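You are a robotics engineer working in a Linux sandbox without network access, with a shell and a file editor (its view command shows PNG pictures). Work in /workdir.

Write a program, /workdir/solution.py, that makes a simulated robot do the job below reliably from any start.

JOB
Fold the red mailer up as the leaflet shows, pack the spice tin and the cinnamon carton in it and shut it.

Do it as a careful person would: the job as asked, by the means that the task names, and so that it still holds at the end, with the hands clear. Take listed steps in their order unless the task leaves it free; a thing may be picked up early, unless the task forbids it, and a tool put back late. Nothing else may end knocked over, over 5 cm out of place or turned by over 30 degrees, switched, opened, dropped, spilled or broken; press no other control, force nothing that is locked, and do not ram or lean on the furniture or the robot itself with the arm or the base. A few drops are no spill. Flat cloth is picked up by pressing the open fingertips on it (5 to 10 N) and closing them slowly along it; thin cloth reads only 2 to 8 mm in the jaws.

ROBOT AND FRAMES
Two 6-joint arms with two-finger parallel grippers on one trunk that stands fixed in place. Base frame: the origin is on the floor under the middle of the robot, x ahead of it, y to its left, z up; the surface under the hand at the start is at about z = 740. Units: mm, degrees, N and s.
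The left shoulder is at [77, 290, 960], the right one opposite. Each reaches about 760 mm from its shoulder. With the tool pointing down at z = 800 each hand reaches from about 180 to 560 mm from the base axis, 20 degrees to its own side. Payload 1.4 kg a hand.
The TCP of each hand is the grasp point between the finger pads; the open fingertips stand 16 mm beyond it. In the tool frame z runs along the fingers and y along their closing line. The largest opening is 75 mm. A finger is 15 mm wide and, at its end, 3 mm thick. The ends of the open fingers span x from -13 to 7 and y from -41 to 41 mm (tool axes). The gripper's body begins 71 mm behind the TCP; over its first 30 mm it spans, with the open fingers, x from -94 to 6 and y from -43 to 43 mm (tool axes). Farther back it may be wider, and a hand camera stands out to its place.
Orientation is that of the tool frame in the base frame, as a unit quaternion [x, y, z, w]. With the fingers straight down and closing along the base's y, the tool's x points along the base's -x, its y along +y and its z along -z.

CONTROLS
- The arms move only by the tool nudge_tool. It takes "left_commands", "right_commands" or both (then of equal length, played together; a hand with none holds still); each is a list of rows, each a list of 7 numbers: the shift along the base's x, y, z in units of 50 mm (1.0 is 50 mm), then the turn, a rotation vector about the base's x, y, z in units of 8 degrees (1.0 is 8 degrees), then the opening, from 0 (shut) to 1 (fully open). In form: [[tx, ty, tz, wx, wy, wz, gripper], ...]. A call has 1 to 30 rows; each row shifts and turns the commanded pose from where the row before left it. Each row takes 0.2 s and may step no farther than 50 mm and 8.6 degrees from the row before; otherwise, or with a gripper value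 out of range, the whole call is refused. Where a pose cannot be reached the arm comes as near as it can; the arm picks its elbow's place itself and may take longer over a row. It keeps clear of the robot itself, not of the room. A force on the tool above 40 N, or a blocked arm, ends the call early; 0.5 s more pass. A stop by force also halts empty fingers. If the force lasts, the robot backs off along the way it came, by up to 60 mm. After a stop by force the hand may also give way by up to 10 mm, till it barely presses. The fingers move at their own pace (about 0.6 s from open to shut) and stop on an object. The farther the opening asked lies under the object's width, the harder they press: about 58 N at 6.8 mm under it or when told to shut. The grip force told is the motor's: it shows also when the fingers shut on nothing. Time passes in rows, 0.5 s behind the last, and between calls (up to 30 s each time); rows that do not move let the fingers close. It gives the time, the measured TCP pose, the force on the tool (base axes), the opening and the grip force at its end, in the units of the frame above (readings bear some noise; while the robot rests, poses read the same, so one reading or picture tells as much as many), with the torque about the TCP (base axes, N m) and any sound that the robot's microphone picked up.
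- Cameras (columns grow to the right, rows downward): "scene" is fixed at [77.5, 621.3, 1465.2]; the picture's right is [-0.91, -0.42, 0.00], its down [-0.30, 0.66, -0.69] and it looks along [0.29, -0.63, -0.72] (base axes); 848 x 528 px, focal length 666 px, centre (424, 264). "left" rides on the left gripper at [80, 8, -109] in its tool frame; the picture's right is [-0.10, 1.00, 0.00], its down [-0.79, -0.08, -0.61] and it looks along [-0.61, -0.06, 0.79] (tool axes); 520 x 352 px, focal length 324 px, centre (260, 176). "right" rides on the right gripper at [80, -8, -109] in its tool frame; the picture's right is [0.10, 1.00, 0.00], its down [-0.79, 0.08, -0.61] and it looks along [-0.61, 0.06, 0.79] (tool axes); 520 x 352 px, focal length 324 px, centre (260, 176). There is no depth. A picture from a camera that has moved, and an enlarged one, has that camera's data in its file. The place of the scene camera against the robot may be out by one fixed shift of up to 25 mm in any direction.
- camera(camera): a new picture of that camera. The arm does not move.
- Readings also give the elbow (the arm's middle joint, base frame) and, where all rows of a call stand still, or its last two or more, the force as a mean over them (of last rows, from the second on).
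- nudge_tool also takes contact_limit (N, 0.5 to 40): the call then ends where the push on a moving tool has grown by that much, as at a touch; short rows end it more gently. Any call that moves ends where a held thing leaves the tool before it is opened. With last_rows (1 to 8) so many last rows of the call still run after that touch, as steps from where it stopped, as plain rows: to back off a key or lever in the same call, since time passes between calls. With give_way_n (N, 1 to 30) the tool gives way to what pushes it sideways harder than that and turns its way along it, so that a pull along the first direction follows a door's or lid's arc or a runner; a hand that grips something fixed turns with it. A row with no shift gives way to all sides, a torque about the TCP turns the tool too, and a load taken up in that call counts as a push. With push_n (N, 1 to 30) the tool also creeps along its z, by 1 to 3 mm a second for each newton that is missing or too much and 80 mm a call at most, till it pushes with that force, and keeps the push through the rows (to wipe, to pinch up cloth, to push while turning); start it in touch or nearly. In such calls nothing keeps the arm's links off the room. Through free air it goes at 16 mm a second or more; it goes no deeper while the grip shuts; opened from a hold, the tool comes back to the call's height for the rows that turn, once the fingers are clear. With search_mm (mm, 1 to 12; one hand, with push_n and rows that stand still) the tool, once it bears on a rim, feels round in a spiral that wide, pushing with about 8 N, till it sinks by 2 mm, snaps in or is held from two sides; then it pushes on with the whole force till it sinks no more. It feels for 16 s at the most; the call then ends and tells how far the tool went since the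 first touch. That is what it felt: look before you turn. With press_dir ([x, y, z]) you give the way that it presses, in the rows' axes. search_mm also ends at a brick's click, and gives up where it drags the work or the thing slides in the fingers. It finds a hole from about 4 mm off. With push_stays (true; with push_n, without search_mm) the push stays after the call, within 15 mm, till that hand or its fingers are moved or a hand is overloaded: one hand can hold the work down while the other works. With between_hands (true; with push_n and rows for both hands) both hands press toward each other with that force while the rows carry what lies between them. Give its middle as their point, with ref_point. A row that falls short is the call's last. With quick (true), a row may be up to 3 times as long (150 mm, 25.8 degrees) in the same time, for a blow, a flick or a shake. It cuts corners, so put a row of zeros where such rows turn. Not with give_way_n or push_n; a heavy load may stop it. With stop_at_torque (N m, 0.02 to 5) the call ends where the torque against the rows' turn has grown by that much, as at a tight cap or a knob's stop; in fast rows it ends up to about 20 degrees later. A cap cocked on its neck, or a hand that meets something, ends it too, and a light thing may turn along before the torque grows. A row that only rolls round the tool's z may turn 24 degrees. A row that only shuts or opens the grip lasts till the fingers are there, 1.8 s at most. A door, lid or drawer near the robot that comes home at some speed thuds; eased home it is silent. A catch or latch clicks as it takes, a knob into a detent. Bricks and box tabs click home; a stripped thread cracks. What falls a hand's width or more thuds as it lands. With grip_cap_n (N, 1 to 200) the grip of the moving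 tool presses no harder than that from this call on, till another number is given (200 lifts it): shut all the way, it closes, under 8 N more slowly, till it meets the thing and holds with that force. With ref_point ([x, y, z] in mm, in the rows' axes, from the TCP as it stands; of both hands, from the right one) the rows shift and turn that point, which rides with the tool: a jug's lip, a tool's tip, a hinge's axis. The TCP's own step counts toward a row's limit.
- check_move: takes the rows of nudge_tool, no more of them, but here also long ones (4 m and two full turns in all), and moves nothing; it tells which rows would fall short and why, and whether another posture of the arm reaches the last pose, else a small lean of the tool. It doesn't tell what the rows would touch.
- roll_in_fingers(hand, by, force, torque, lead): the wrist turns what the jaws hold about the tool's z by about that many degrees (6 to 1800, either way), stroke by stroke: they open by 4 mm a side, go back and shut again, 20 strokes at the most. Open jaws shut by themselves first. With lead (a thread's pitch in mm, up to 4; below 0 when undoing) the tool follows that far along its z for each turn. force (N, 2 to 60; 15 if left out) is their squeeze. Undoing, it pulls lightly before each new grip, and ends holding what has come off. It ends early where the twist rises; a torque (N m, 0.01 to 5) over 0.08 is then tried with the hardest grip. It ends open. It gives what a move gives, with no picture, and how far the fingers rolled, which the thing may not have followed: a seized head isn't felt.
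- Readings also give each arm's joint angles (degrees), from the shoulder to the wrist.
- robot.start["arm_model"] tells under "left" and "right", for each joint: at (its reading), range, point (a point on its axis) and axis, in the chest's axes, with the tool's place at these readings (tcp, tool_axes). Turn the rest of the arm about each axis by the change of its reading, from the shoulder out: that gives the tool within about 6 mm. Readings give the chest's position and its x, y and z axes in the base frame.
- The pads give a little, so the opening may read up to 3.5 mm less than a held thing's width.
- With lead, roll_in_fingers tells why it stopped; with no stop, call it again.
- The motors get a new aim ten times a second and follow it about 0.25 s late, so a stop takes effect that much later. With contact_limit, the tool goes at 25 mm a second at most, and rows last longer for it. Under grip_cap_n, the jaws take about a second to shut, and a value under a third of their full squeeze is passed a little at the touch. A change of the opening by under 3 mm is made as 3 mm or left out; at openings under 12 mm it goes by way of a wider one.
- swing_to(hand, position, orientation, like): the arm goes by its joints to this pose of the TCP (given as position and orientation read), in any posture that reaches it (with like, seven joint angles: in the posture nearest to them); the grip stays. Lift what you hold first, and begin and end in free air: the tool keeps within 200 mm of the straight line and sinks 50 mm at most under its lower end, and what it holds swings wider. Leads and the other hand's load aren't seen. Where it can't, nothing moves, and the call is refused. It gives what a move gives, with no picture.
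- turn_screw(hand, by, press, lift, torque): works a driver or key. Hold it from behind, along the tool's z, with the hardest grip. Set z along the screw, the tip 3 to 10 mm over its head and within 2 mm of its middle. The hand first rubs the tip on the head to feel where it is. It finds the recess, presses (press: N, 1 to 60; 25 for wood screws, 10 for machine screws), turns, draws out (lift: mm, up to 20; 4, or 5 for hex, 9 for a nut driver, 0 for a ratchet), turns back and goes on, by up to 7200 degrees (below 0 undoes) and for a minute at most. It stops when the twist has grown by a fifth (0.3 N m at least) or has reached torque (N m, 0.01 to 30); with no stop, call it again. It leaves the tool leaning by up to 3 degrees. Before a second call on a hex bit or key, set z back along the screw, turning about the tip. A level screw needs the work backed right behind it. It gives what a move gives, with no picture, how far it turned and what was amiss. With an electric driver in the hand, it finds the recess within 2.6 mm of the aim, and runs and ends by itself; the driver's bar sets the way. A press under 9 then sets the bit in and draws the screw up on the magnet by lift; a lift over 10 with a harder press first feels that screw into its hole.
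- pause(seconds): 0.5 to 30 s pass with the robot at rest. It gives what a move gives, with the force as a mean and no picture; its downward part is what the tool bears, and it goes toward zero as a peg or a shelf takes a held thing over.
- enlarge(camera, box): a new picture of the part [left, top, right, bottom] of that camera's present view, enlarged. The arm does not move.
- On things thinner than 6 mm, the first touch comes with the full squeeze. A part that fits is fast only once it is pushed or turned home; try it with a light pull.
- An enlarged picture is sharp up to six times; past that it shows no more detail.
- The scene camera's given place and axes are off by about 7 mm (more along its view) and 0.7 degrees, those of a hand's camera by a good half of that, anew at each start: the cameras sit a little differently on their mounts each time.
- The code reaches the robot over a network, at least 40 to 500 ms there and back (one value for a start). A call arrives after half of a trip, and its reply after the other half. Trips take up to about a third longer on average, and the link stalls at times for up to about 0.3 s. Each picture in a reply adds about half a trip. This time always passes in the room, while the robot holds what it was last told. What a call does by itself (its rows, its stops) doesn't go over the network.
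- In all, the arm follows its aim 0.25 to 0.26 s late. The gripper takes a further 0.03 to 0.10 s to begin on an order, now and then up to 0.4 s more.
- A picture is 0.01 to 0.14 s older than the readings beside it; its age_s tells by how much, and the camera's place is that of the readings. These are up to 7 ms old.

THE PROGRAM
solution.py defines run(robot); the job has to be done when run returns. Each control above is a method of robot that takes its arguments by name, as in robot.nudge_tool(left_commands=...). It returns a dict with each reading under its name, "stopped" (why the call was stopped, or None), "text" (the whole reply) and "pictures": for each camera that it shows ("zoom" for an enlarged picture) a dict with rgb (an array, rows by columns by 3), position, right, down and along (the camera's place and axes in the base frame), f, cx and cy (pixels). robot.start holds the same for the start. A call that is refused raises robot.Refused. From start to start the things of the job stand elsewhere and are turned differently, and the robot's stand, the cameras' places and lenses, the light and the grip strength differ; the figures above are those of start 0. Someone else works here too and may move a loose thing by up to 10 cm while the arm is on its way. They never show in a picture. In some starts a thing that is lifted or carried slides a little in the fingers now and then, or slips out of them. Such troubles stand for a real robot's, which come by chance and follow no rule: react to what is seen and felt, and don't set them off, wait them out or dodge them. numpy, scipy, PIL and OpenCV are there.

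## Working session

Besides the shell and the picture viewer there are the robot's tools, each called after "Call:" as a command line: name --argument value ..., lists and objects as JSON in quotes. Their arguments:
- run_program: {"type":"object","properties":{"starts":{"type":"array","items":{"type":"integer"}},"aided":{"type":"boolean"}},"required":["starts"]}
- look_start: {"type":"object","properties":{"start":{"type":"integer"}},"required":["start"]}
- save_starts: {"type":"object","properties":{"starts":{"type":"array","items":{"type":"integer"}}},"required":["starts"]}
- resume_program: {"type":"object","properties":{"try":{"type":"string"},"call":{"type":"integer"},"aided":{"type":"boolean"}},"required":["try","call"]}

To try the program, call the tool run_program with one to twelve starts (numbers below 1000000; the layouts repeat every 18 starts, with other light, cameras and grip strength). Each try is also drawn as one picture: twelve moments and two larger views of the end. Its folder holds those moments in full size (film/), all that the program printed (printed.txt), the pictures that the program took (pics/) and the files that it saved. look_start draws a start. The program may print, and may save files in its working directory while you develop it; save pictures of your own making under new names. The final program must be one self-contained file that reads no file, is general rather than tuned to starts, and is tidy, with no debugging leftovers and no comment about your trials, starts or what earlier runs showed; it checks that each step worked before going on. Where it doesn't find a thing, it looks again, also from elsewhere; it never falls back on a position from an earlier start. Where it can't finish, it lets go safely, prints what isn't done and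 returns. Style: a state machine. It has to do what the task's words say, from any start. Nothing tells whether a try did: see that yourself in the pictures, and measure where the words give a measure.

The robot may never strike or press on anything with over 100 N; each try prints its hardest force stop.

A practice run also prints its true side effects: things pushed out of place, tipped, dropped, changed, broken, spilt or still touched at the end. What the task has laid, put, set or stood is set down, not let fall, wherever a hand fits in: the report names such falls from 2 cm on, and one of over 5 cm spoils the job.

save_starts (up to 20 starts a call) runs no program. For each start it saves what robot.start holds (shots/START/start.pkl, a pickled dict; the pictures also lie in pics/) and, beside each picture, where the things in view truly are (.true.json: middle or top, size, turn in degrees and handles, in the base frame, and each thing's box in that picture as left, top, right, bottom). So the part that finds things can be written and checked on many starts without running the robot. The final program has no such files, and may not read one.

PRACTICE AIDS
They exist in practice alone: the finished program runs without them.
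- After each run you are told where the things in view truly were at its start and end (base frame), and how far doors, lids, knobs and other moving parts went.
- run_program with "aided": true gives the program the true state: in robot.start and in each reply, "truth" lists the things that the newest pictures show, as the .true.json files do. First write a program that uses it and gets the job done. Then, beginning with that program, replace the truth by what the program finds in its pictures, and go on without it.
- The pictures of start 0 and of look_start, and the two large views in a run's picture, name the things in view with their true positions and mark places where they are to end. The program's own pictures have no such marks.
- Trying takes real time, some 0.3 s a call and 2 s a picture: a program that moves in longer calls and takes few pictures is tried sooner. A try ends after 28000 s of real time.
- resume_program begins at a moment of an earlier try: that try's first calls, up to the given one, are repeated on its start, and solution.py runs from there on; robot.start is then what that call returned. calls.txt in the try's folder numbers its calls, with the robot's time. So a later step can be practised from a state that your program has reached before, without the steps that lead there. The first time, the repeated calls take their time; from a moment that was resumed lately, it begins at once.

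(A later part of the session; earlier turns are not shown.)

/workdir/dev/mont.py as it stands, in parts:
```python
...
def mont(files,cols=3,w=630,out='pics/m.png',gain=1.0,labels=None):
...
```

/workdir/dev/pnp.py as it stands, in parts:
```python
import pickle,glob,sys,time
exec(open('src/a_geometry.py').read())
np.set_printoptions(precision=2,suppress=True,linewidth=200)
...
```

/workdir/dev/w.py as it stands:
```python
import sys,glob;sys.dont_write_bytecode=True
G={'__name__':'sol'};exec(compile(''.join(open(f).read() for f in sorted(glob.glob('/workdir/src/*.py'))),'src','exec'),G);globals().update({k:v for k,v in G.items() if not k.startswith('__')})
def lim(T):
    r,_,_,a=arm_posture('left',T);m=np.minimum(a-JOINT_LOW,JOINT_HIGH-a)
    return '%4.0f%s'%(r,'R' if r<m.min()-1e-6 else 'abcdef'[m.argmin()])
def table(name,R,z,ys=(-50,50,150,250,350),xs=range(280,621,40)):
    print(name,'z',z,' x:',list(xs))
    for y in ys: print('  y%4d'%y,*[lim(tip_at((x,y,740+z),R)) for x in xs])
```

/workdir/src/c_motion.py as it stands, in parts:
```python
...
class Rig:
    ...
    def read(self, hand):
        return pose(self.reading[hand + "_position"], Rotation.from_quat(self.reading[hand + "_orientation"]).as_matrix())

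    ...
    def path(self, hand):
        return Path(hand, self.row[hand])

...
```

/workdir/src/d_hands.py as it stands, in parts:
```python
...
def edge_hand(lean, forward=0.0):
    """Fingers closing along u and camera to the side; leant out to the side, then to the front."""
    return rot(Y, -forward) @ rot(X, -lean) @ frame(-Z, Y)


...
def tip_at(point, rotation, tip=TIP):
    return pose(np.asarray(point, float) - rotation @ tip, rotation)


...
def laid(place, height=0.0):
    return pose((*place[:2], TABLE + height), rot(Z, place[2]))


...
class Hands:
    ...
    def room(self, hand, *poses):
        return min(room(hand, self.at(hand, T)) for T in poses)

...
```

```bash
cd /workdir; sed -n 280,308p src/e_job.py; echo ------; cat dev/harness.py dev/build.py dev/mock.py dev/mk2.sh dev/tr.sh
```

```text
        return "raise_front"

    def centre(self):
        """Carries the mailer by a wing to where both hands can work on it."""
        rig, hand, belief = self.rig, self.worker, self.belief
        hold = self.take_wing(hand, self.go(OTHER[hand], tip_at((-50, 200, 170), self.unturned(OTHER[hand]) @ edge_hand(10))))
        start = self.at(hand, raised(hold, 18))
        belief.expect_place(self.bench, 20, 8)
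        rig.run(rig.path(hand).to(start, step=10).to(self.at(hand, raised(hold, 18)), step=15, turn=3).stay(0.4),
                rig.path(OTHER[hand]).stay(0.2).to(self.at(OTHER[hand], tip_at((-50, 200, 170), edge_hand(10))), step=15, turn=3))
        rig.run(self.go(hand, hold, step=6).stay(0.4))
        self.leave_wing(hand, hold)
        self.look_over(shift=20, back=(belief.angles["back"], 60, 92), lid=(belief.angles["lid"], -8, 32), **{hand + " wing": (20, 0, 60)})
        return "crease_back"

    def raise_front(self):
        rig, hand, holder = self.rig, "left", "right"
        rig.run(self.press(holder, standing(-15, 58, edge_hand(40)), 24))
        self.prise(hand, "front", vec(-124, 60, 0), -X, Y, 20, 28)
        rotation = self.easiest(hand, [edge_hand(25, forward) for forward in (42, 36, 30)],
                                lambda R: [tip_at((-134, 58, 5), R, finger(R, -X))])

        def behind(angle, radius):
            return tip_at((-HALF_DEPTH - radius * cos(angle), 58, radius * sin(angle)), rotation, finger(rotation, -X))

        path = self.go(hand, raised(behind(4, 74), 50), raised(behind(4, 74), 10)).to(self.at(hand, behind(4, 72)), step=5)
        path.to(self.at(hand, behind(5, 56)), step=8)
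        for angle in (18, 35, 52, 70, 84, 96):
            path.to(self.at(hand, behind(angle, np.interp(angle, (18, 60), (53, 48)))), step=6,
------
import pickle,base64,zlib,traceback
np.set_printoptions(precision=1,suppress=True,linewidth=200)
class Dev:
    """wraps the robot: counts calls, keeps truth, writes trace"""
    def __init__(s,robot):
        s.robot=robot;s.start=robot.start;s.Refused=robot.Refused;s.n=0;s.truth={};s.t=open('trace.txt','w');s.snaps={};s.job=None;s.note(robot.start);s.pics=[]
    def note(s,r):
        for t in r.get('truth',[]): s.truth[t['name'].replace('red mailer ','')]=t
    def angles(s):
        if 'red mailer' not in s.truth: return ''
        ab=lambda n:''.join(w[0] for w in n.split()).upper() if ' ' in n else n
        m=s.truth['red mailer']
        return f"[{m['centre'][0]:.0f} {m['centre'][1]:.0f} {m['centre'][2]:.0f} {m['yaw']+90:.0f} t{m['tilt']}] "+s.changed()
    def changed(s):
        ab=lambda n:''.join(w[0] for w in n.split()).upper() if ' ' in n else n
        out=[];old=s.__dict__.setdefault('shown',{})
        for n,t in sorted(s.truth.items()):
            if 'now' in t and abs(t['now']-old.get(n,0))>1.4: out.append(f"{ab(n)}={t['now']:.0f}");old[n]=t['now']
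            if n in('spice tin','cinnamon carton'):
                c=np.r_[t['centre'],t['yaw'],t['tilt']]
                if abs(c-old.get(n,0)).max()>1.5:
                    m=s.truth['red mailer'];q=(c[:3]-(*m['centre'][:2],740))@rot(Z,m['yaw']+90);old[n]=c
                    out.append(f"{n.split()[1]}{c.astype(int)}"+(f"in{q.round().astype(int)}" if abs(q[:2]).max()<120 else ''))
        return ' '.join(out)
    def log(s,t):
        p=s.__dict__.pop('pending',None)
        if p:
            g=s.job.rig;Bi=inv(g.belief.box)
            for h in HANDS: p=p.replace('{LAG'+h+'}','lag%s'%np.round(g.lag(h)@Bi[:3,:3].T).astype(int))
            s.t.write(p+'\n')
        if t and '{LAG' in t: s.pending=t
        elif t: s.t.write(t+'\n')
        s.t.flush()
    def __getattr__(s,name):
        def f(**kw):
            s.log('');r=getattr(s.robot,name)(**kw);s.n+=1;s.note(r);g=s.job.rig;old=g.reading;g.reading={**old,**r};t=f"{s.n:3d} {r.get('time_s',0):5.1f} {caller() if name=='nudge_tool' else name} "
            Bi=inv(g.belief.box)
            for h in HANDS:
                if h+'_commands' in kw: t+=f"{h[0]}:{np.round(apply(Bi@g.tool(h),TIP)).astype(int)} {'{LAG'+h+'}'} F{np.round(r[h+'_wrist_force']@Bi[:3,:3].T).astype(int)} w{r[h+'_gripper_width']:.0f} "
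            if 'camera' in kw: t+=kw['camera']+' '
            for k,v in r.items():
                if (v is not None) and not(k.startswith(('left_','right_','chest','left joints','right joints')) or k in('time_s','text','pictures','truth','arm_model','taken')): t+=f"<{k}:{str(v)[:75]}> "
            for w in('click','thud','crack','sound','hear'):
                if w in r.get('text','') and w not in t: i=r['text'].index(w);t+=f"<TEXT {r['text'][max(0,i-30):i+40]!r}> "
            s.log(t+(s.angles() if 'camera' not in kw else ''));g.reading=old
            return r
        return f
    def snap(s,state):
        j=s.job;g=j.rig
        d=dict(job={k:v for k,v in j.__dict__.items() if k not in('rig','step')},belief=g.belief.__dict__,aim=g.aim,row=g.row,sense=g.sense,clicks=g.clicks,reading={k:v for k,v in g.reading.items() if k not in('pictures','truth','text')},truth=s.truth,n=s.n,state=state)
        s.snaps[s.n]=pickle.dumps(d);pickle.dump(s.snaps,open('snaps.pkl','wb'));s.log(f'--- {state} @{s.n}')
import sys
def caller():
    f=sys._getframe(2)
    while f.f_code.co_name in('call','send','run','braced','try_run'): f=f.f_back
    return f.f_code.co_name
_fit=Belief.fit
def fit_dbg(self,view,guess=None):
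    DEV.log('')
    r=_fit(self,view,guess);im=np.ascontiguousarray(view.rgb[...,::-1].astype(np.uint8))
    for sl in folded_slabs(self.box,self.angles): cv2.polylines(im,[np.round((np.clip(view.pixel(sl[1]),-2000,2000)-.5)*8).astype(np.int32)],1,(0,255,255),1,cv2.LINE_AA,3)
    cv2.imwrite(f'fit_{DEV.n:03d}_{view.camera}.jpg',im)
    DEV.log(f"    fit {r[0]:.2f}/{r[1]} {self.place} "+' '.join(f"{''.join(w[0] for w in n.split())}={a:.0f}" for n,a in self.angles.items() if abs(a)>1.5))
    if r[0]<.3 and ABORT: raise Snag('bad fit')
    return r
ABORT=True
Belief.fit=fit_dbg
def shot(cam='scene',P=(0,0,40),half=170):
    g=DEV.job.rig
    if cam!='scene': return DEV.camera(camera=cam)
    v=View.__new__(View);v.__dict__.update(DEV.job.scene_view);P=apply(g.belief.box,P);u=v.pixel(P);w=half*v.f/((P-v.pose[:3,3])@v.pose[:3,2])
    DEV.enlarge(camera='scene',box=[int(x) for x in(max(0,u[0]-w*1.6),max(0,u[1]-w),min(848,u[0]+w*1.6),min(528,u[1]+w))])
def run(robot):
    global DEV
    DEV=Dev(robot);state='survey'
    if RESUME:
        d=pickle.loads(zlib.decompress(base64.b64decode(RESUME)));job=Job.__new__(Job);job.__dict__.update(d['job'])
        g=job.rig=Rig.__new__(Rig);g.robot=DEV;g.reading=d['reading'];g.aim,g.row,g.sense=d['aim'],d['row'],d['sense'];g.clicks=d.get('clicks',0);g.belief=Belief.__new__(Belief);g.belief.__dict__.update(d['belief'])
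        DEV.truth=d['truth'];DEV.n=d['n'];state=BEGIN or d['state']
    else:
        job=Job(DEV);v=job.rig.view('scene');v.rgb=v.smooth=v.card=None;job.scene_view=v.__dict__
    DEV.job=job
    step=job.step
    def traced(state):
        if state in STOP: return None
        DEV.job.__dict__.pop('step',None);DEV.snap(state);job.step=traced
        return step(state)
    job.step=traced
    try: job.work(state)
    except Exception: DEV.log(traceback.format_exc());print(traceback.format_exc().strip().splitlines()[-1][:160], "in", [f.name for f in traceback.extract_tb(sys.exc_info()[2])][3:])
    job.__dict__.pop('step',None);DEV.snap('end')
"""build.py [extra.py ...] [--resume RUN CALL] [--begin STATE] [--stop a,b] [--final]"""
import sys,glob,pickle,base64,zlib
a=sys.argv[1:]
def opt(n,k):
    if n not in a: return None
    i=a.index(n);v=a[i+1:i+1+k];del a[i:i+1+k];return v
res,beg,stop,final=opt('--resume',2),opt('--begin',1),opt('--stop',1),opt('--final',0)
src=''.join(open(f).read() for f in sorted(glob.glob('src/*.py')))
if final is None:
    R=None
    if res:
        run=sorted(glob.glob('runs/%s*'%res[0]))[-1];R=base64.b64encode(zlib.compress(pickle.load(open(run+'/snaps.pkl','rb'))[int(res[1])])).decode();print(run)
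    src+='\nRESUME=%r\nBEGIN=%r\nSTOP=%r\n'%(R,beg and beg[0],stop[0].split(',') if stop else [])+open('dev/harness.py').read()+''.join('\n'+open('dev/'+f).read() for f in a)
compile(src,'solution.py','exec');open('solution.py','w').write(src)
"""mock.py start [start ...]: runs solution.py against an ideal kinematic robot and reports tight clearances"""
import sys,os,pickle,json,numpy as np,cv2
sys.dont_write_bytecode=True
G={'__name__':'sol'};exec(compile(open('/workdir/solution.py').read(),'/workdir/solution.py','exec'),G);globals().update({k:v for k,v in G.items() if not k.startswith('__')})
exec(open('/workdir/dev/hand.py').read());G['STIFFNESS']=G['STIFFNESS']*1e6
class Mock:
    class Refused(Exception): pass
    def __init__(s,n):
        s.start=pickle.load(open(f'/workdir/shots/{n}/start.pkl','rb'));s.start.pop('truth',None);s.r={k:v for k,v in s.start.items() if k!='pictures'}
        tr={t['name']:t for c in('scene','left','right') for t in json.load(open(f'/workdir/shots/{n}/pics/000_{c}.true.json'))['things']}
        m=tr['red mailer'];s.B0=pose((*m['centre'][:2],740),rot(Z,m['yaw']+90));s.items={k:[pose(tr[k]['centre'],rot(Z,tr[k]['yaw'])),tr[k]['size']] for k in('spice tin','cinnamon carton')}
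        s.T={h:pose(s.r[h+'_position'],Rotation.from_quat(s.r[h+'_orientation']).as_matrix()) for h in HANDS};s.w={h:75. for h in HANDS}
        s.M={h:inv(s.T[h])@View(h,s.start['pictures'][h]).told for h in HANDS};s.t=0;s.worst={};s.held={};s.pics=0
    def reply(s,**k):
        r=dict(time_s=s.t,stopped=None,text='',pictures={})
        for h in HANDS: r.update({h+'_position':s.T[h][:3,3].tolist(),h+'_orientation':Rotation.from_matrix(s.T[h][:3,:3]).as_quat().tolist(),h+'_gripper_width':max(s.w[h],s.items[s.held[h][0]][1][1]-1 if h in s.held else 0),h+'_wrist_force':[0,0,0],h+'_finger_force':0})
        return {**r,**k}
    def note(s,what,d):
        f=sys._getframe();names=[]
        while f: 
            if f.f_code.co_filename.endswith('solution.py'): names.append(f.f_code.co_name)
            f=f.f_back
        names=[n for n in names if n not in('f','call','run','send','braced','try_run','step','traced','work')]
        k=('/'.join(names[::-1]),what)
        if d<s.worst.get(k,(1e9,))[0]: s.worst[k]=(d,G['DEV'].n+1)
    def nudge_tool(s,**kw):
        n=max(len(kw.get(h+'_commands',[])) for h in HANDS);assert 1<=n<=30;g=G['DEV'].job.rig
        for i in range(n):
            for h in HANDS:
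                if h+'_commands' in kw:
                    c=np.array(kw[h+'_commands'][i]);assert np.linalg.norm(c[:3])<=1 and np.linalg.norm(c[3:6])*8<=8.6 and 0<=c[6]<=1
                    s.T[h]=pose(s.T[h][:3,3]+50*c[:3],rot(c[3:6],8)@s.T[h][:3,:3]);s.w[h]=75*c[6]
                    if s.w[h]>60: s.held.pop(h,None)
                    elif h not in s.held and s.w[h]<40:
                        for k,(T,sz) in s.items.items():
                            if np.linalg.norm(T[:3,3]-s.T[h][:3,3])<30: s.held[h]=(k,inv(s.T[h])@T)
                    if h in s.held: s.items[s.held[h][0]][0]=s.T[h]@s.held[h][1]
            P={h:hand_points(h,s.T[h],s.w[h]) for h in HANDS}
            for h in HANDS:
                if h+'_commands' not in kw: continue
                p,far=P[h];s.note(h+' reach',arm_posture(h,s.T[h])[0]*4)
                s.note(h+' table',p[far,2].min()-740)
                s.note(h+' plate',box_dist(p,vec(20,0,855),vec(130,445,22)).min())
                s.note(h+' leaflet',np.where(abs(p[:,1])<330,(np.vstack(np.concatenate(folded_slabs(s.B0,{}),1))[:,0].max()+15+np.minimum(p[:,2]-740,300)*.55-p[:,0])*.87,999).min())
                if g.belief.place.any() and g.belief.angles['back']>60:
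                    Ps=panel_poses(g.belief.angles);d=1e9
                    for nm in('lid','tuck','left wing','right wing'):
                        q=apply(inv(g.belief.box@Ps[nm]),p);ol=PANELS[nm][3];q=q[(abs(q[:,2])<25)&(q[:,:2]>ol.min(0)-20).all(1)&(q[:,:2]<ol.max(0)+20).all(1)]
                        if len(q):
                            e=np.array([-cv2.pointPolygonTest(np.float32(ol),(float(a),float(b)),True) for a,b in q[:,:2]]);d=min(d,np.hypot(np.maximum(e,0),q[:,2]-1.4).min())
                    s.note(h+' lid',d)
                for k,(T,sz) in s.items.items():
                    if h not in s.held: s.note(h+' '+k,box_dist(apply(inv(T),p[far]),0,np.array(sz)/2).min())
            s.note('hands',cKDTree(P['left'][0]).query(P['right'][0])[0].min())
        s.t+=.2*n+.7;return s.reply()
    def pause(s,seconds): s.t+=seconds+.2;return s.reply()
    def enlarge(s,camera,box): return s.reply()
    def camera(s,camera):
        s.t+=.4;s.pics+=1;p=dict(s.start['pictures'][camera]);b=G['DEV'].job.belief
        if camera!='scene':
            C=s.T[camera]@s.M[camera];p.update(position=C[:3,3],right=C[:3,0],down=C[:3,1],along=C[:3,2])
        v=View(camera,p);b.aim_view(v);im=np.zeros_like(p['rgb']);im[:]=(140,175,145)
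        for k,(T,sz) in s.items.items():
            for f,col in((1,(205,160,40) if 'tin' in k else(25,80,45)),(.75,(225,220,205))):
                im[v.silhouette([apply(T,[(a*sz[0]/2*f,c*sz[1]/2*f,z) for a in(-1,1) for c in(-1,1) for z in((-10,10) if f==1 else(10,))])])>0]=col
        im[v.silhouette(folded_slabs(b.box if b.place.any() else s.B0,b.angles))>0]=(150,45,42)
        p['rgb']=cv2.GaussianBlur(im,(0,0),.7);return s.reply(pictures={camera:p})
D=os.environ.get('MOCKDIR','/tmp/mock');os.makedirs(D,exist_ok=True);os.chdir(D);allw={}
for n in sys.argv[1:]:
    m=Mock(n);print('start',n,end=' ');G['run'](m);print(f'{m.t:.0f}s {G["DEV"].n} calls {m.pics} pics')
    for k,(d,c) in m.worst.items():
        if d<(25 if k[1]=='hands' else 12): allw.setdefault(k,[]).append(f'{n}:{d:.0f}@{c}')
for k,v in allw.items(): print(*k,' '.join(v[:9]))
#!/bin/bash
# parallel mock on all (or given) starts
cd /workdir; S=(${@:-$(seq 0 17)}); h=$(( (${#S[@]}+1)/2 ))
OMP_NUM_THREADS=1 MOCKDIR=/tmp/mock python3 dev/mock.py ${S[@]:0:$h} > /tmp/m1.txt 2>&1 &
OMP_NUM_THREADS=1 MOCKDIR=/tmp/mock2 python3 dev/mock.py ${S[@]:$h} > /tmp/m2.txt 2>&1; wait
cat /tmp/m1.txt /tmp/m2.txt | python3 -c "
import sys,re,collections
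d=collections.OrderedDict();ok=[]
for l in sys.stdin:
    l=l.rstrip()
    m=re.match(r'start (\d+) (\d+)s',l)
    if m: ok.append(m[1]+':'+m[2]+'s');continue
    m=re.match(r'(\D+?) (\d+:-?\d+@.*)',l)
    if m: d.setdefault(m[1],[]).extend(m[2].split())
    elif not re.match(r'\d+s \d+ calls',l): print(l)
print(*ok)
for k,v in d.items(): print(k,*sorted(v,key=lambda x:float(x.split(':')[1].split('@')[0]))[:5],'(%d)'%len(v))
"
#!/bin/bash
# tr.sh [run-prefix] [sed range] [width]
cd /workdir; [ "$1" = last ] && r=$(ls -d runs/* | tail -1) || r=$(ls -d runs/${1:-}* | tail -1)
grep -v "^  File\|^    [a-z~^]*[.(^~ ].*(\|^ *[~^]*$" $r/trace.txt | sed -n "${2:-1,\$}p" | sed 's/\[ */[/g; s/  */ /g' | cut -c1-${3:-190}
```

```bash
cd /workdir; ls runs | tail -30; ls runs/055_start0 | head -50; ls runs/055_start0/pics | tail; ls start0/pics; ls shots/0 shots/0/pics; cat dev/cl.py dev/mont.py dev/ld.py
```

```text
032_start0
033_start0
034_start0
035_start0
036_start0
037_start0
038_start0
039_start0
040_start0
041_start0
042_start0
043_start0
044_start0
044_start2
044_start5
045_start5
046_start0
047_start0
048_start0
049_start0
050_start0
051_start0
052_start0
053_start0
054_start0
055_start0
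056_start0
057_start0
058_start0
059_start0
calls.txt
film
film.png
fit_160_left.jpg
fit_171_left.jpg
fit_171_right.jpg
fit_182_left.jpg
fit_182_right.jpg
pics
printed.txt
snaps.pkl
solution.py
trace.txt
214_left.json
214_left.png
215_right.json
215_right.png
226_left.json
226_left.png
227_right.json
227_right.png
235_right.json
235_right.png
000_left.json
000_left.png
000_right.json
000_right.png
000_scene.json
000_scene.png
shots/0:
pics
start.pkl

shots/0/pics:
000_left.json
000_left.png
000_left.true.json
000_right.json
000_right.png
000_right.true.json
000_scene.json
000_scene.png
000_scene.true.json
exec(open('/workdir/dev/w.py').read());exec(open('/workdir/dev/hand.py').read())
import itertools
np.set_printoptions(precision=0,suppress=True,linewidth=200)
def dense(h,w):
    P=[]
    for sg in(1,-1):
        for z in np.r_[np.arange(16,-71,-5.),-54,-71]:
            s=[np.interp(-z,[-f[0] for f in FSEC],[f[i] for f in FSEC]) for i in(1,2,3)]
            P.append(boxpts(np.linspace(s[0],s[1],2+int((s[1]-s[0])/9)),[sg*w/2,sg*(w/2+s[2])],[z]))
    cy=8*SIGN[h];L=np.linspace
    return np.vstack(P+[boxpts(L(-94,6,9),L(-43,43,8),[-71,-86,-101]),cyl([-44,0],30,L(-101,-195,8)),boxpts([70,84,98],[cy-12,cy+12],[-103,-117,-131]),boxpts(L(-20,80,8),[cy-7,cy+7],[-114,-126])])
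def poly_dist(q,ol):
    a,b=ol,np.roll(ol,-1,0);d=b-a;r=q[:,None,:]-a;t=np.clip((r*d).sum(2)/(d*d).sum(1),0,1);e=np.linalg.norm(r-t[...,None]*d,axis=2).min(1)
    cr=((a[:,1]>q[:,None,1])!=(b[:,1]>q[:,None,1]))&(q[:,None,0]<a[:,0]+(q[:,None,1]-a[:,1])*d[:,0]/(d[:,1]+1e-12))
    return np.where(cr.sum(1)%2==1,0,e)
def panel_clear(p,angles,names):
    Ps=panel_poses(angles);out=[]
    for nm in names:
        q=apply(inv(Ps[nm]),p);out.append(np.hypot(poly_dist(q[:,:2],PANELS[nm][3]),q[:,2]-1.4).min()-1.4)
    return min(out)
BOX=lambda x=395,y=0,hd=0:pose((x,y,740),rot(Z,hd))
def pts(T,w=0,skip=0,h='left'):
    p=dense('left',w);p=apply(T,p[p[:,2]<=16-skip])
    a=apply(inv(BOX()),np.vstack(arm_parts('left',BOX()@T)));p=np.vstack([p,a])
    return p if h=='left' else p*(1,-1,1)
def rm(T,xs=(385,415)): return min(room('left',BOX(x)@T) for x in xs)
def hands(p,q): return cKDTree(p).query(q)[0].min()
LIDS=('lid','tuck','left wing','right wing')
import sys,glob,cv2,numpy as np,os
def mont(files,cols=3,w=630,out='pics/m.png',gain=1.0,labels=None):
    ims=[]
    for i,f in enumerate(files):
        im=cv2.imread(f) if isinstance(f,str) else f
        h=int(w*528/848)
        s=min(w/im.shape[1],h/im.shape[0]);im=cv2.resize(im,None,fx=s,fy=s,interpolation=cv2.INTER_AREA if s<1 else cv2.INTER_CUBIC)
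        im=np.clip(im*gain,0,255).astype(np.uint8)
        c=np.zeros((h,w,3),np.uint8);c[:im.shape[0],:im.shape[1]]=im[:h,:w]
        t=labels[i] if labels else (os.path.basename(f)[:-4] if isinstance(f,str) else str(i))
        cv2.putText(c,t,(4,16),0,0.5,(0,0,0),3);cv2.putText(c,t,(4,16),0,0.5,(0,255,255),1)
        ims.append(c)
    while len(ims)%cols: ims.append(ims[0]*0)
    cv2.imwrite(out,np.vstack([np.hstack(ims[i:i+cols]) for i in range(0,len(ims),cols)]))
if __name__=='__main__':
    run=sorted(glob.glob('runs/%s*'%sys.argv[1]))[-1] if sys.argv[1]!='last' else sorted(glob.glob('runs/*'))[-1]
    pat=sys.argv[2] if len(sys.argv)>2 else '*'
    fs=[f for f in sorted(glob.glob(f'{run}/pics/*{pat}*.png')) if not os.path.basename(f).startswith('000')]
    sl=sys.argv[3] if len(sys.argv)>3 else ':'
    fs=eval(f'fs[{sl}]') if ':' in sl else [fs[int(i)] for i in sl.split(',')]
    cols=int(sys.argv[4]) if len(sys.argv)>4 else 3
    w=int(sys.argv[5]) if len(sys.argv)>5 else 520
    mont(fs,cols,w,gain=float(sys.argv[6]) if len(sys.argv)>6 else 1.0);print(run,len(fs))
exec(open('/workdir/dev/w.py').read())
import json,pickle,glob
from PIL import Image
def load_view(png):
    j=json.load(open(png[:-4]+'.json'));cam=png[:-4].split('_')[-1]
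    j=j.get('camera_data',j);p=dict(j);p['rgb']=np.array(Image.open(png).convert('RGB'))
    return View(cam,p)
def load_belief(run,n):
    d=pickle.loads(pickle.load(open(glob.glob(f'/workdir/runs/{run}*')[0]+'/snaps.pkl','rb'))[n]);b=Belief.__new__(Belief);b.__dict__.update(d['belief']);return b,d
```

View /workdir/start0/pics/000_scene.png

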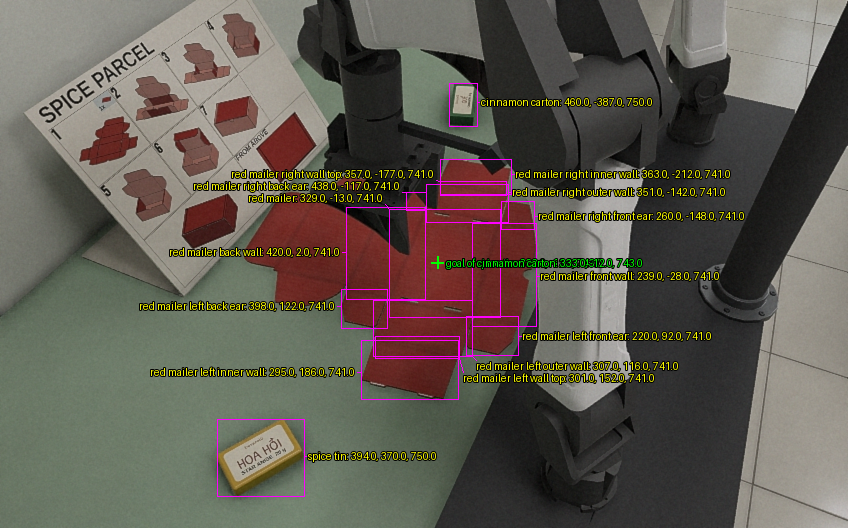

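```bash
cd /workdir; python3 -c "
import sys;sys.path.insert(0,'dev');sys.dont_write_bytecode=True
from mont import mont
r='runs/055_start0/'
mont([r+'fit_171_left.jpg',r+'fit_171_right.jpg',r+'fit_182_left.jpg',r+'fit_182_right.jpg'],2,520,gain=1.3)"; dev/tr.sh 055 '1,$' 170 | grep -n "fit\|---\|look_at_lid"
```

```text
1:--- left_wing @158
4: fit 1.00/152 [401.7 -3. 0.5] f=91 b=89 l=-2 t=43 lfe=90 lbe=90 lw=3 lo=90 lt=90 li=90 rfe=90 rbe=90 rw=92 ro=90 rt=90 ri=90
13:169 443.7 look_at_lid l:[10 215 214] lag[0 0 1] F[5 -1 1] w0 r:[12 -216 211] lag[-2 1 4] F[-4 -1 -2] w0 [400 5 741 1 t0] 
16: fit 1.00/151 [400.4 -2.2 1. ] f=91 b=89 t=38 lfe=90 lbe=90 lw=92 lo=90 lt=90 li=90 rfe=90 rbe=90 rw=92 ro=90 rt=90 ri=90
17: fit 1.00/159 [401.5 -2.8 1.1] f=91 b=89 t=36 lfe=90 lbe=90 lw=92 lo=90 lt=90 li=90 rfe=90 rbe=90 rw=92 ro=90 rt=90 ri=90
18:--- lower_lid @171
27:180 462.1 look_at_lid l:[9 217 216] lag[1 -2 -1] F[-7 2 -3] w0 r:[12 -216 212] lag[-2 1 3] F[-3 0 -1] w0 [402 -1 741 1 t0] 
30: fit 1.00/174 [402.3 -11.3 0.8] f=91 b=90 l=30 t=40 lfe=90 lbe=90 lw=92 lo=90 lt=90 li=90 rfe=90 rbe=90 rw=92 ro=90 rt=90 ri=90
31: fit 1.00/183 [403.8 -9. 1.1] f=91 b=90 l=30 t=40 lfe=90 lbe=90 lw=92 lo=90 lt=90 li=90 rfe=90 rbe=90 rw=92 ro=90 rt=90 ri=90
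32:--- shut_lid @182
50:--- end @199
```

View /workdir/pics/m.png

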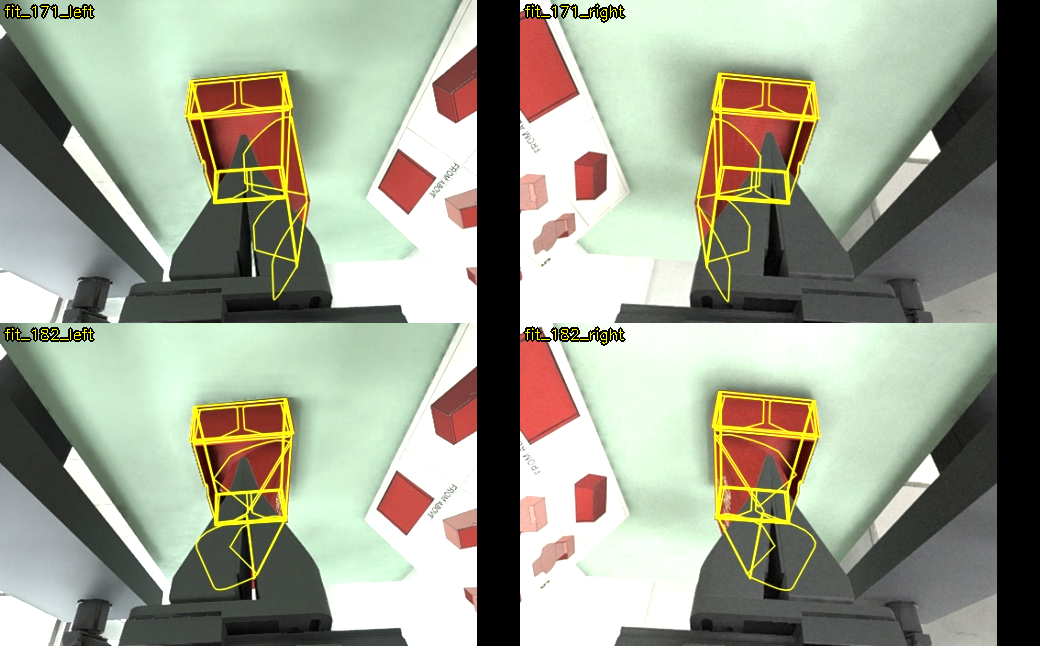

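```bash
cd /workdir; cat dev/w.py dev/hand.py; cat > /tmp/vp.py <<'E'
src=''.join(open('/workdir/src/'+f).read() for f in('a_geometry.py','b_vision.py','b_wares.py','c_motion.py','d_hands.py'))
exec(src)
for lean in (8,14,20,26):
  for v in (120,150,180,215):
    print(lean,v,[int(min(room('left',laid((x,y,h))@tip_at((10,v,z),edge_hand(lean))) for x in(380,410) for y in(-15,15) for h in(-4,4))) for z in(215,235,255,275,295)])
E
python3 /tmp/vp.py
```

```text
import sys,glob;sys.dont_write_bytecode=True
G={'__name__':'sol'};exec(compile(''.join(open(f).read() for f in sorted(glob.glob('/workdir/src/*.py'))),'src','exec'),G);globals().update({k:v for k,v in G.items() if not k.startswith('__')})
def lim(T):
    r,_,_,a=arm_posture('left',T);m=np.minimum(a-JOINT_LOW,JOINT_HIGH-a)
    return '%4.0f%s'%(r,'R' if r<m.min()-1e-6 else 'abcdef'[m.argmin()])
def table(name,R,z,ys=(-50,50,150,250,350),xs=range(280,621,40)):
    print(name,'z',z,' x:',list(xs))
    for y in ys: print('  y%4d'%y,*[lim(tip_at((x,y,740+z),R)) for x in xs])
from scipy.spatial import cKDTree
FSEC=[(16,-5,6,2.5),(0,-18,6,4.5),(-14,-29,6,7),(-36,-48,6,14),(-46,-62,6,18),(-54,-92,6,23),(-71,-92,6,23)]
def boxpts(x,y,z): return np.array([[a,b,c] for a in x for b in y for c in z],float)
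def cyl(c,r,z,n=10): return np.array([[c[0]+r*np.cos(t),c[1]+r*np.sin(t),k] for t in np.arange(n)*2*np.pi/n for k in z])
def hand_parts(h,w):
    P=[]
    for sg in(1,-1):
        for a,b in zip(FSEC,FSEC[1:]): P.append(np.vstack([boxpts(s[1:3],[sg*w/2,sg*(w/2+s[3])],[s[0]]) for s in(a,b)]))
    cy=8*SIGN[h];L=np.linspace
    return P+[boxpts(L(-94,6,5),L(-43,43,4),[-71,-101]),cyl([-44,0],30,L(-101,-195,5)),boxpts([70,98],[cy-12,cy+12],[-103,-131]),boxpts(L(-20,80,5),[cy-7,cy+7],[-114,-126])]
_S=np.array([[np.cos(a)*np.cos(b),np.sin(a)*np.cos(b),np.sin(b)] for a in np.arange(8)*np.pi/4 for b in(-.9,0,.9)])
def arm_parts(h,T):
    pts=arm_posture(h,T)[1];L=np.linspace
    return [np.vstack([a+(b-a)*f+r*_S for f in L(0,1,n)]) for a,b,r,n in((pts[4],pts[3],38,3),(pts[3],pts[2],36,7))]
def hand_points(h,T,w):
    p=np.vstack(hand_parts(h,w));a=np.vstack(arm_parts(h,T))
    return np.vstack([apply(T,p),a]),np.r_[p[:,2]<-30,np.ones(len(a),bool)]
def box_dist(p,c,half):
    d=abs(p-c)-half;return np.linalg.norm(np.maximum(d,0),axis=1)+np.minimum(d.max(1),0)
8 120 [6, 0, -5, -14, -24]
8 150 [7, 2, -3, -10, -20]
8 180 [8, 3, -1, -8, -15]
8 215 [9, 4, -1, -6, -13]
14 120 [10, 4, 0, -7, -19]
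14 150 [10, 5, 0, -6, -14]
14 180 [10, 5, 0, -5, -12]
14 215 [9, 4, 0, -5, -12]
20 120 [13, 8, 3, -2, -10]
20 150 [12, 7, 2, -2, -9]
20 180 [11, 6, 1, -3, -10]
20 215 [9, 5, 0, -5, -11]
26 120 [15, 11, 6, 0, -5]
26 150 [14, 9, 4, 0, -6]
26 180 [12, 7, 2, -2, -8]
26 215 [9, 4, 0, -5, -11]
```

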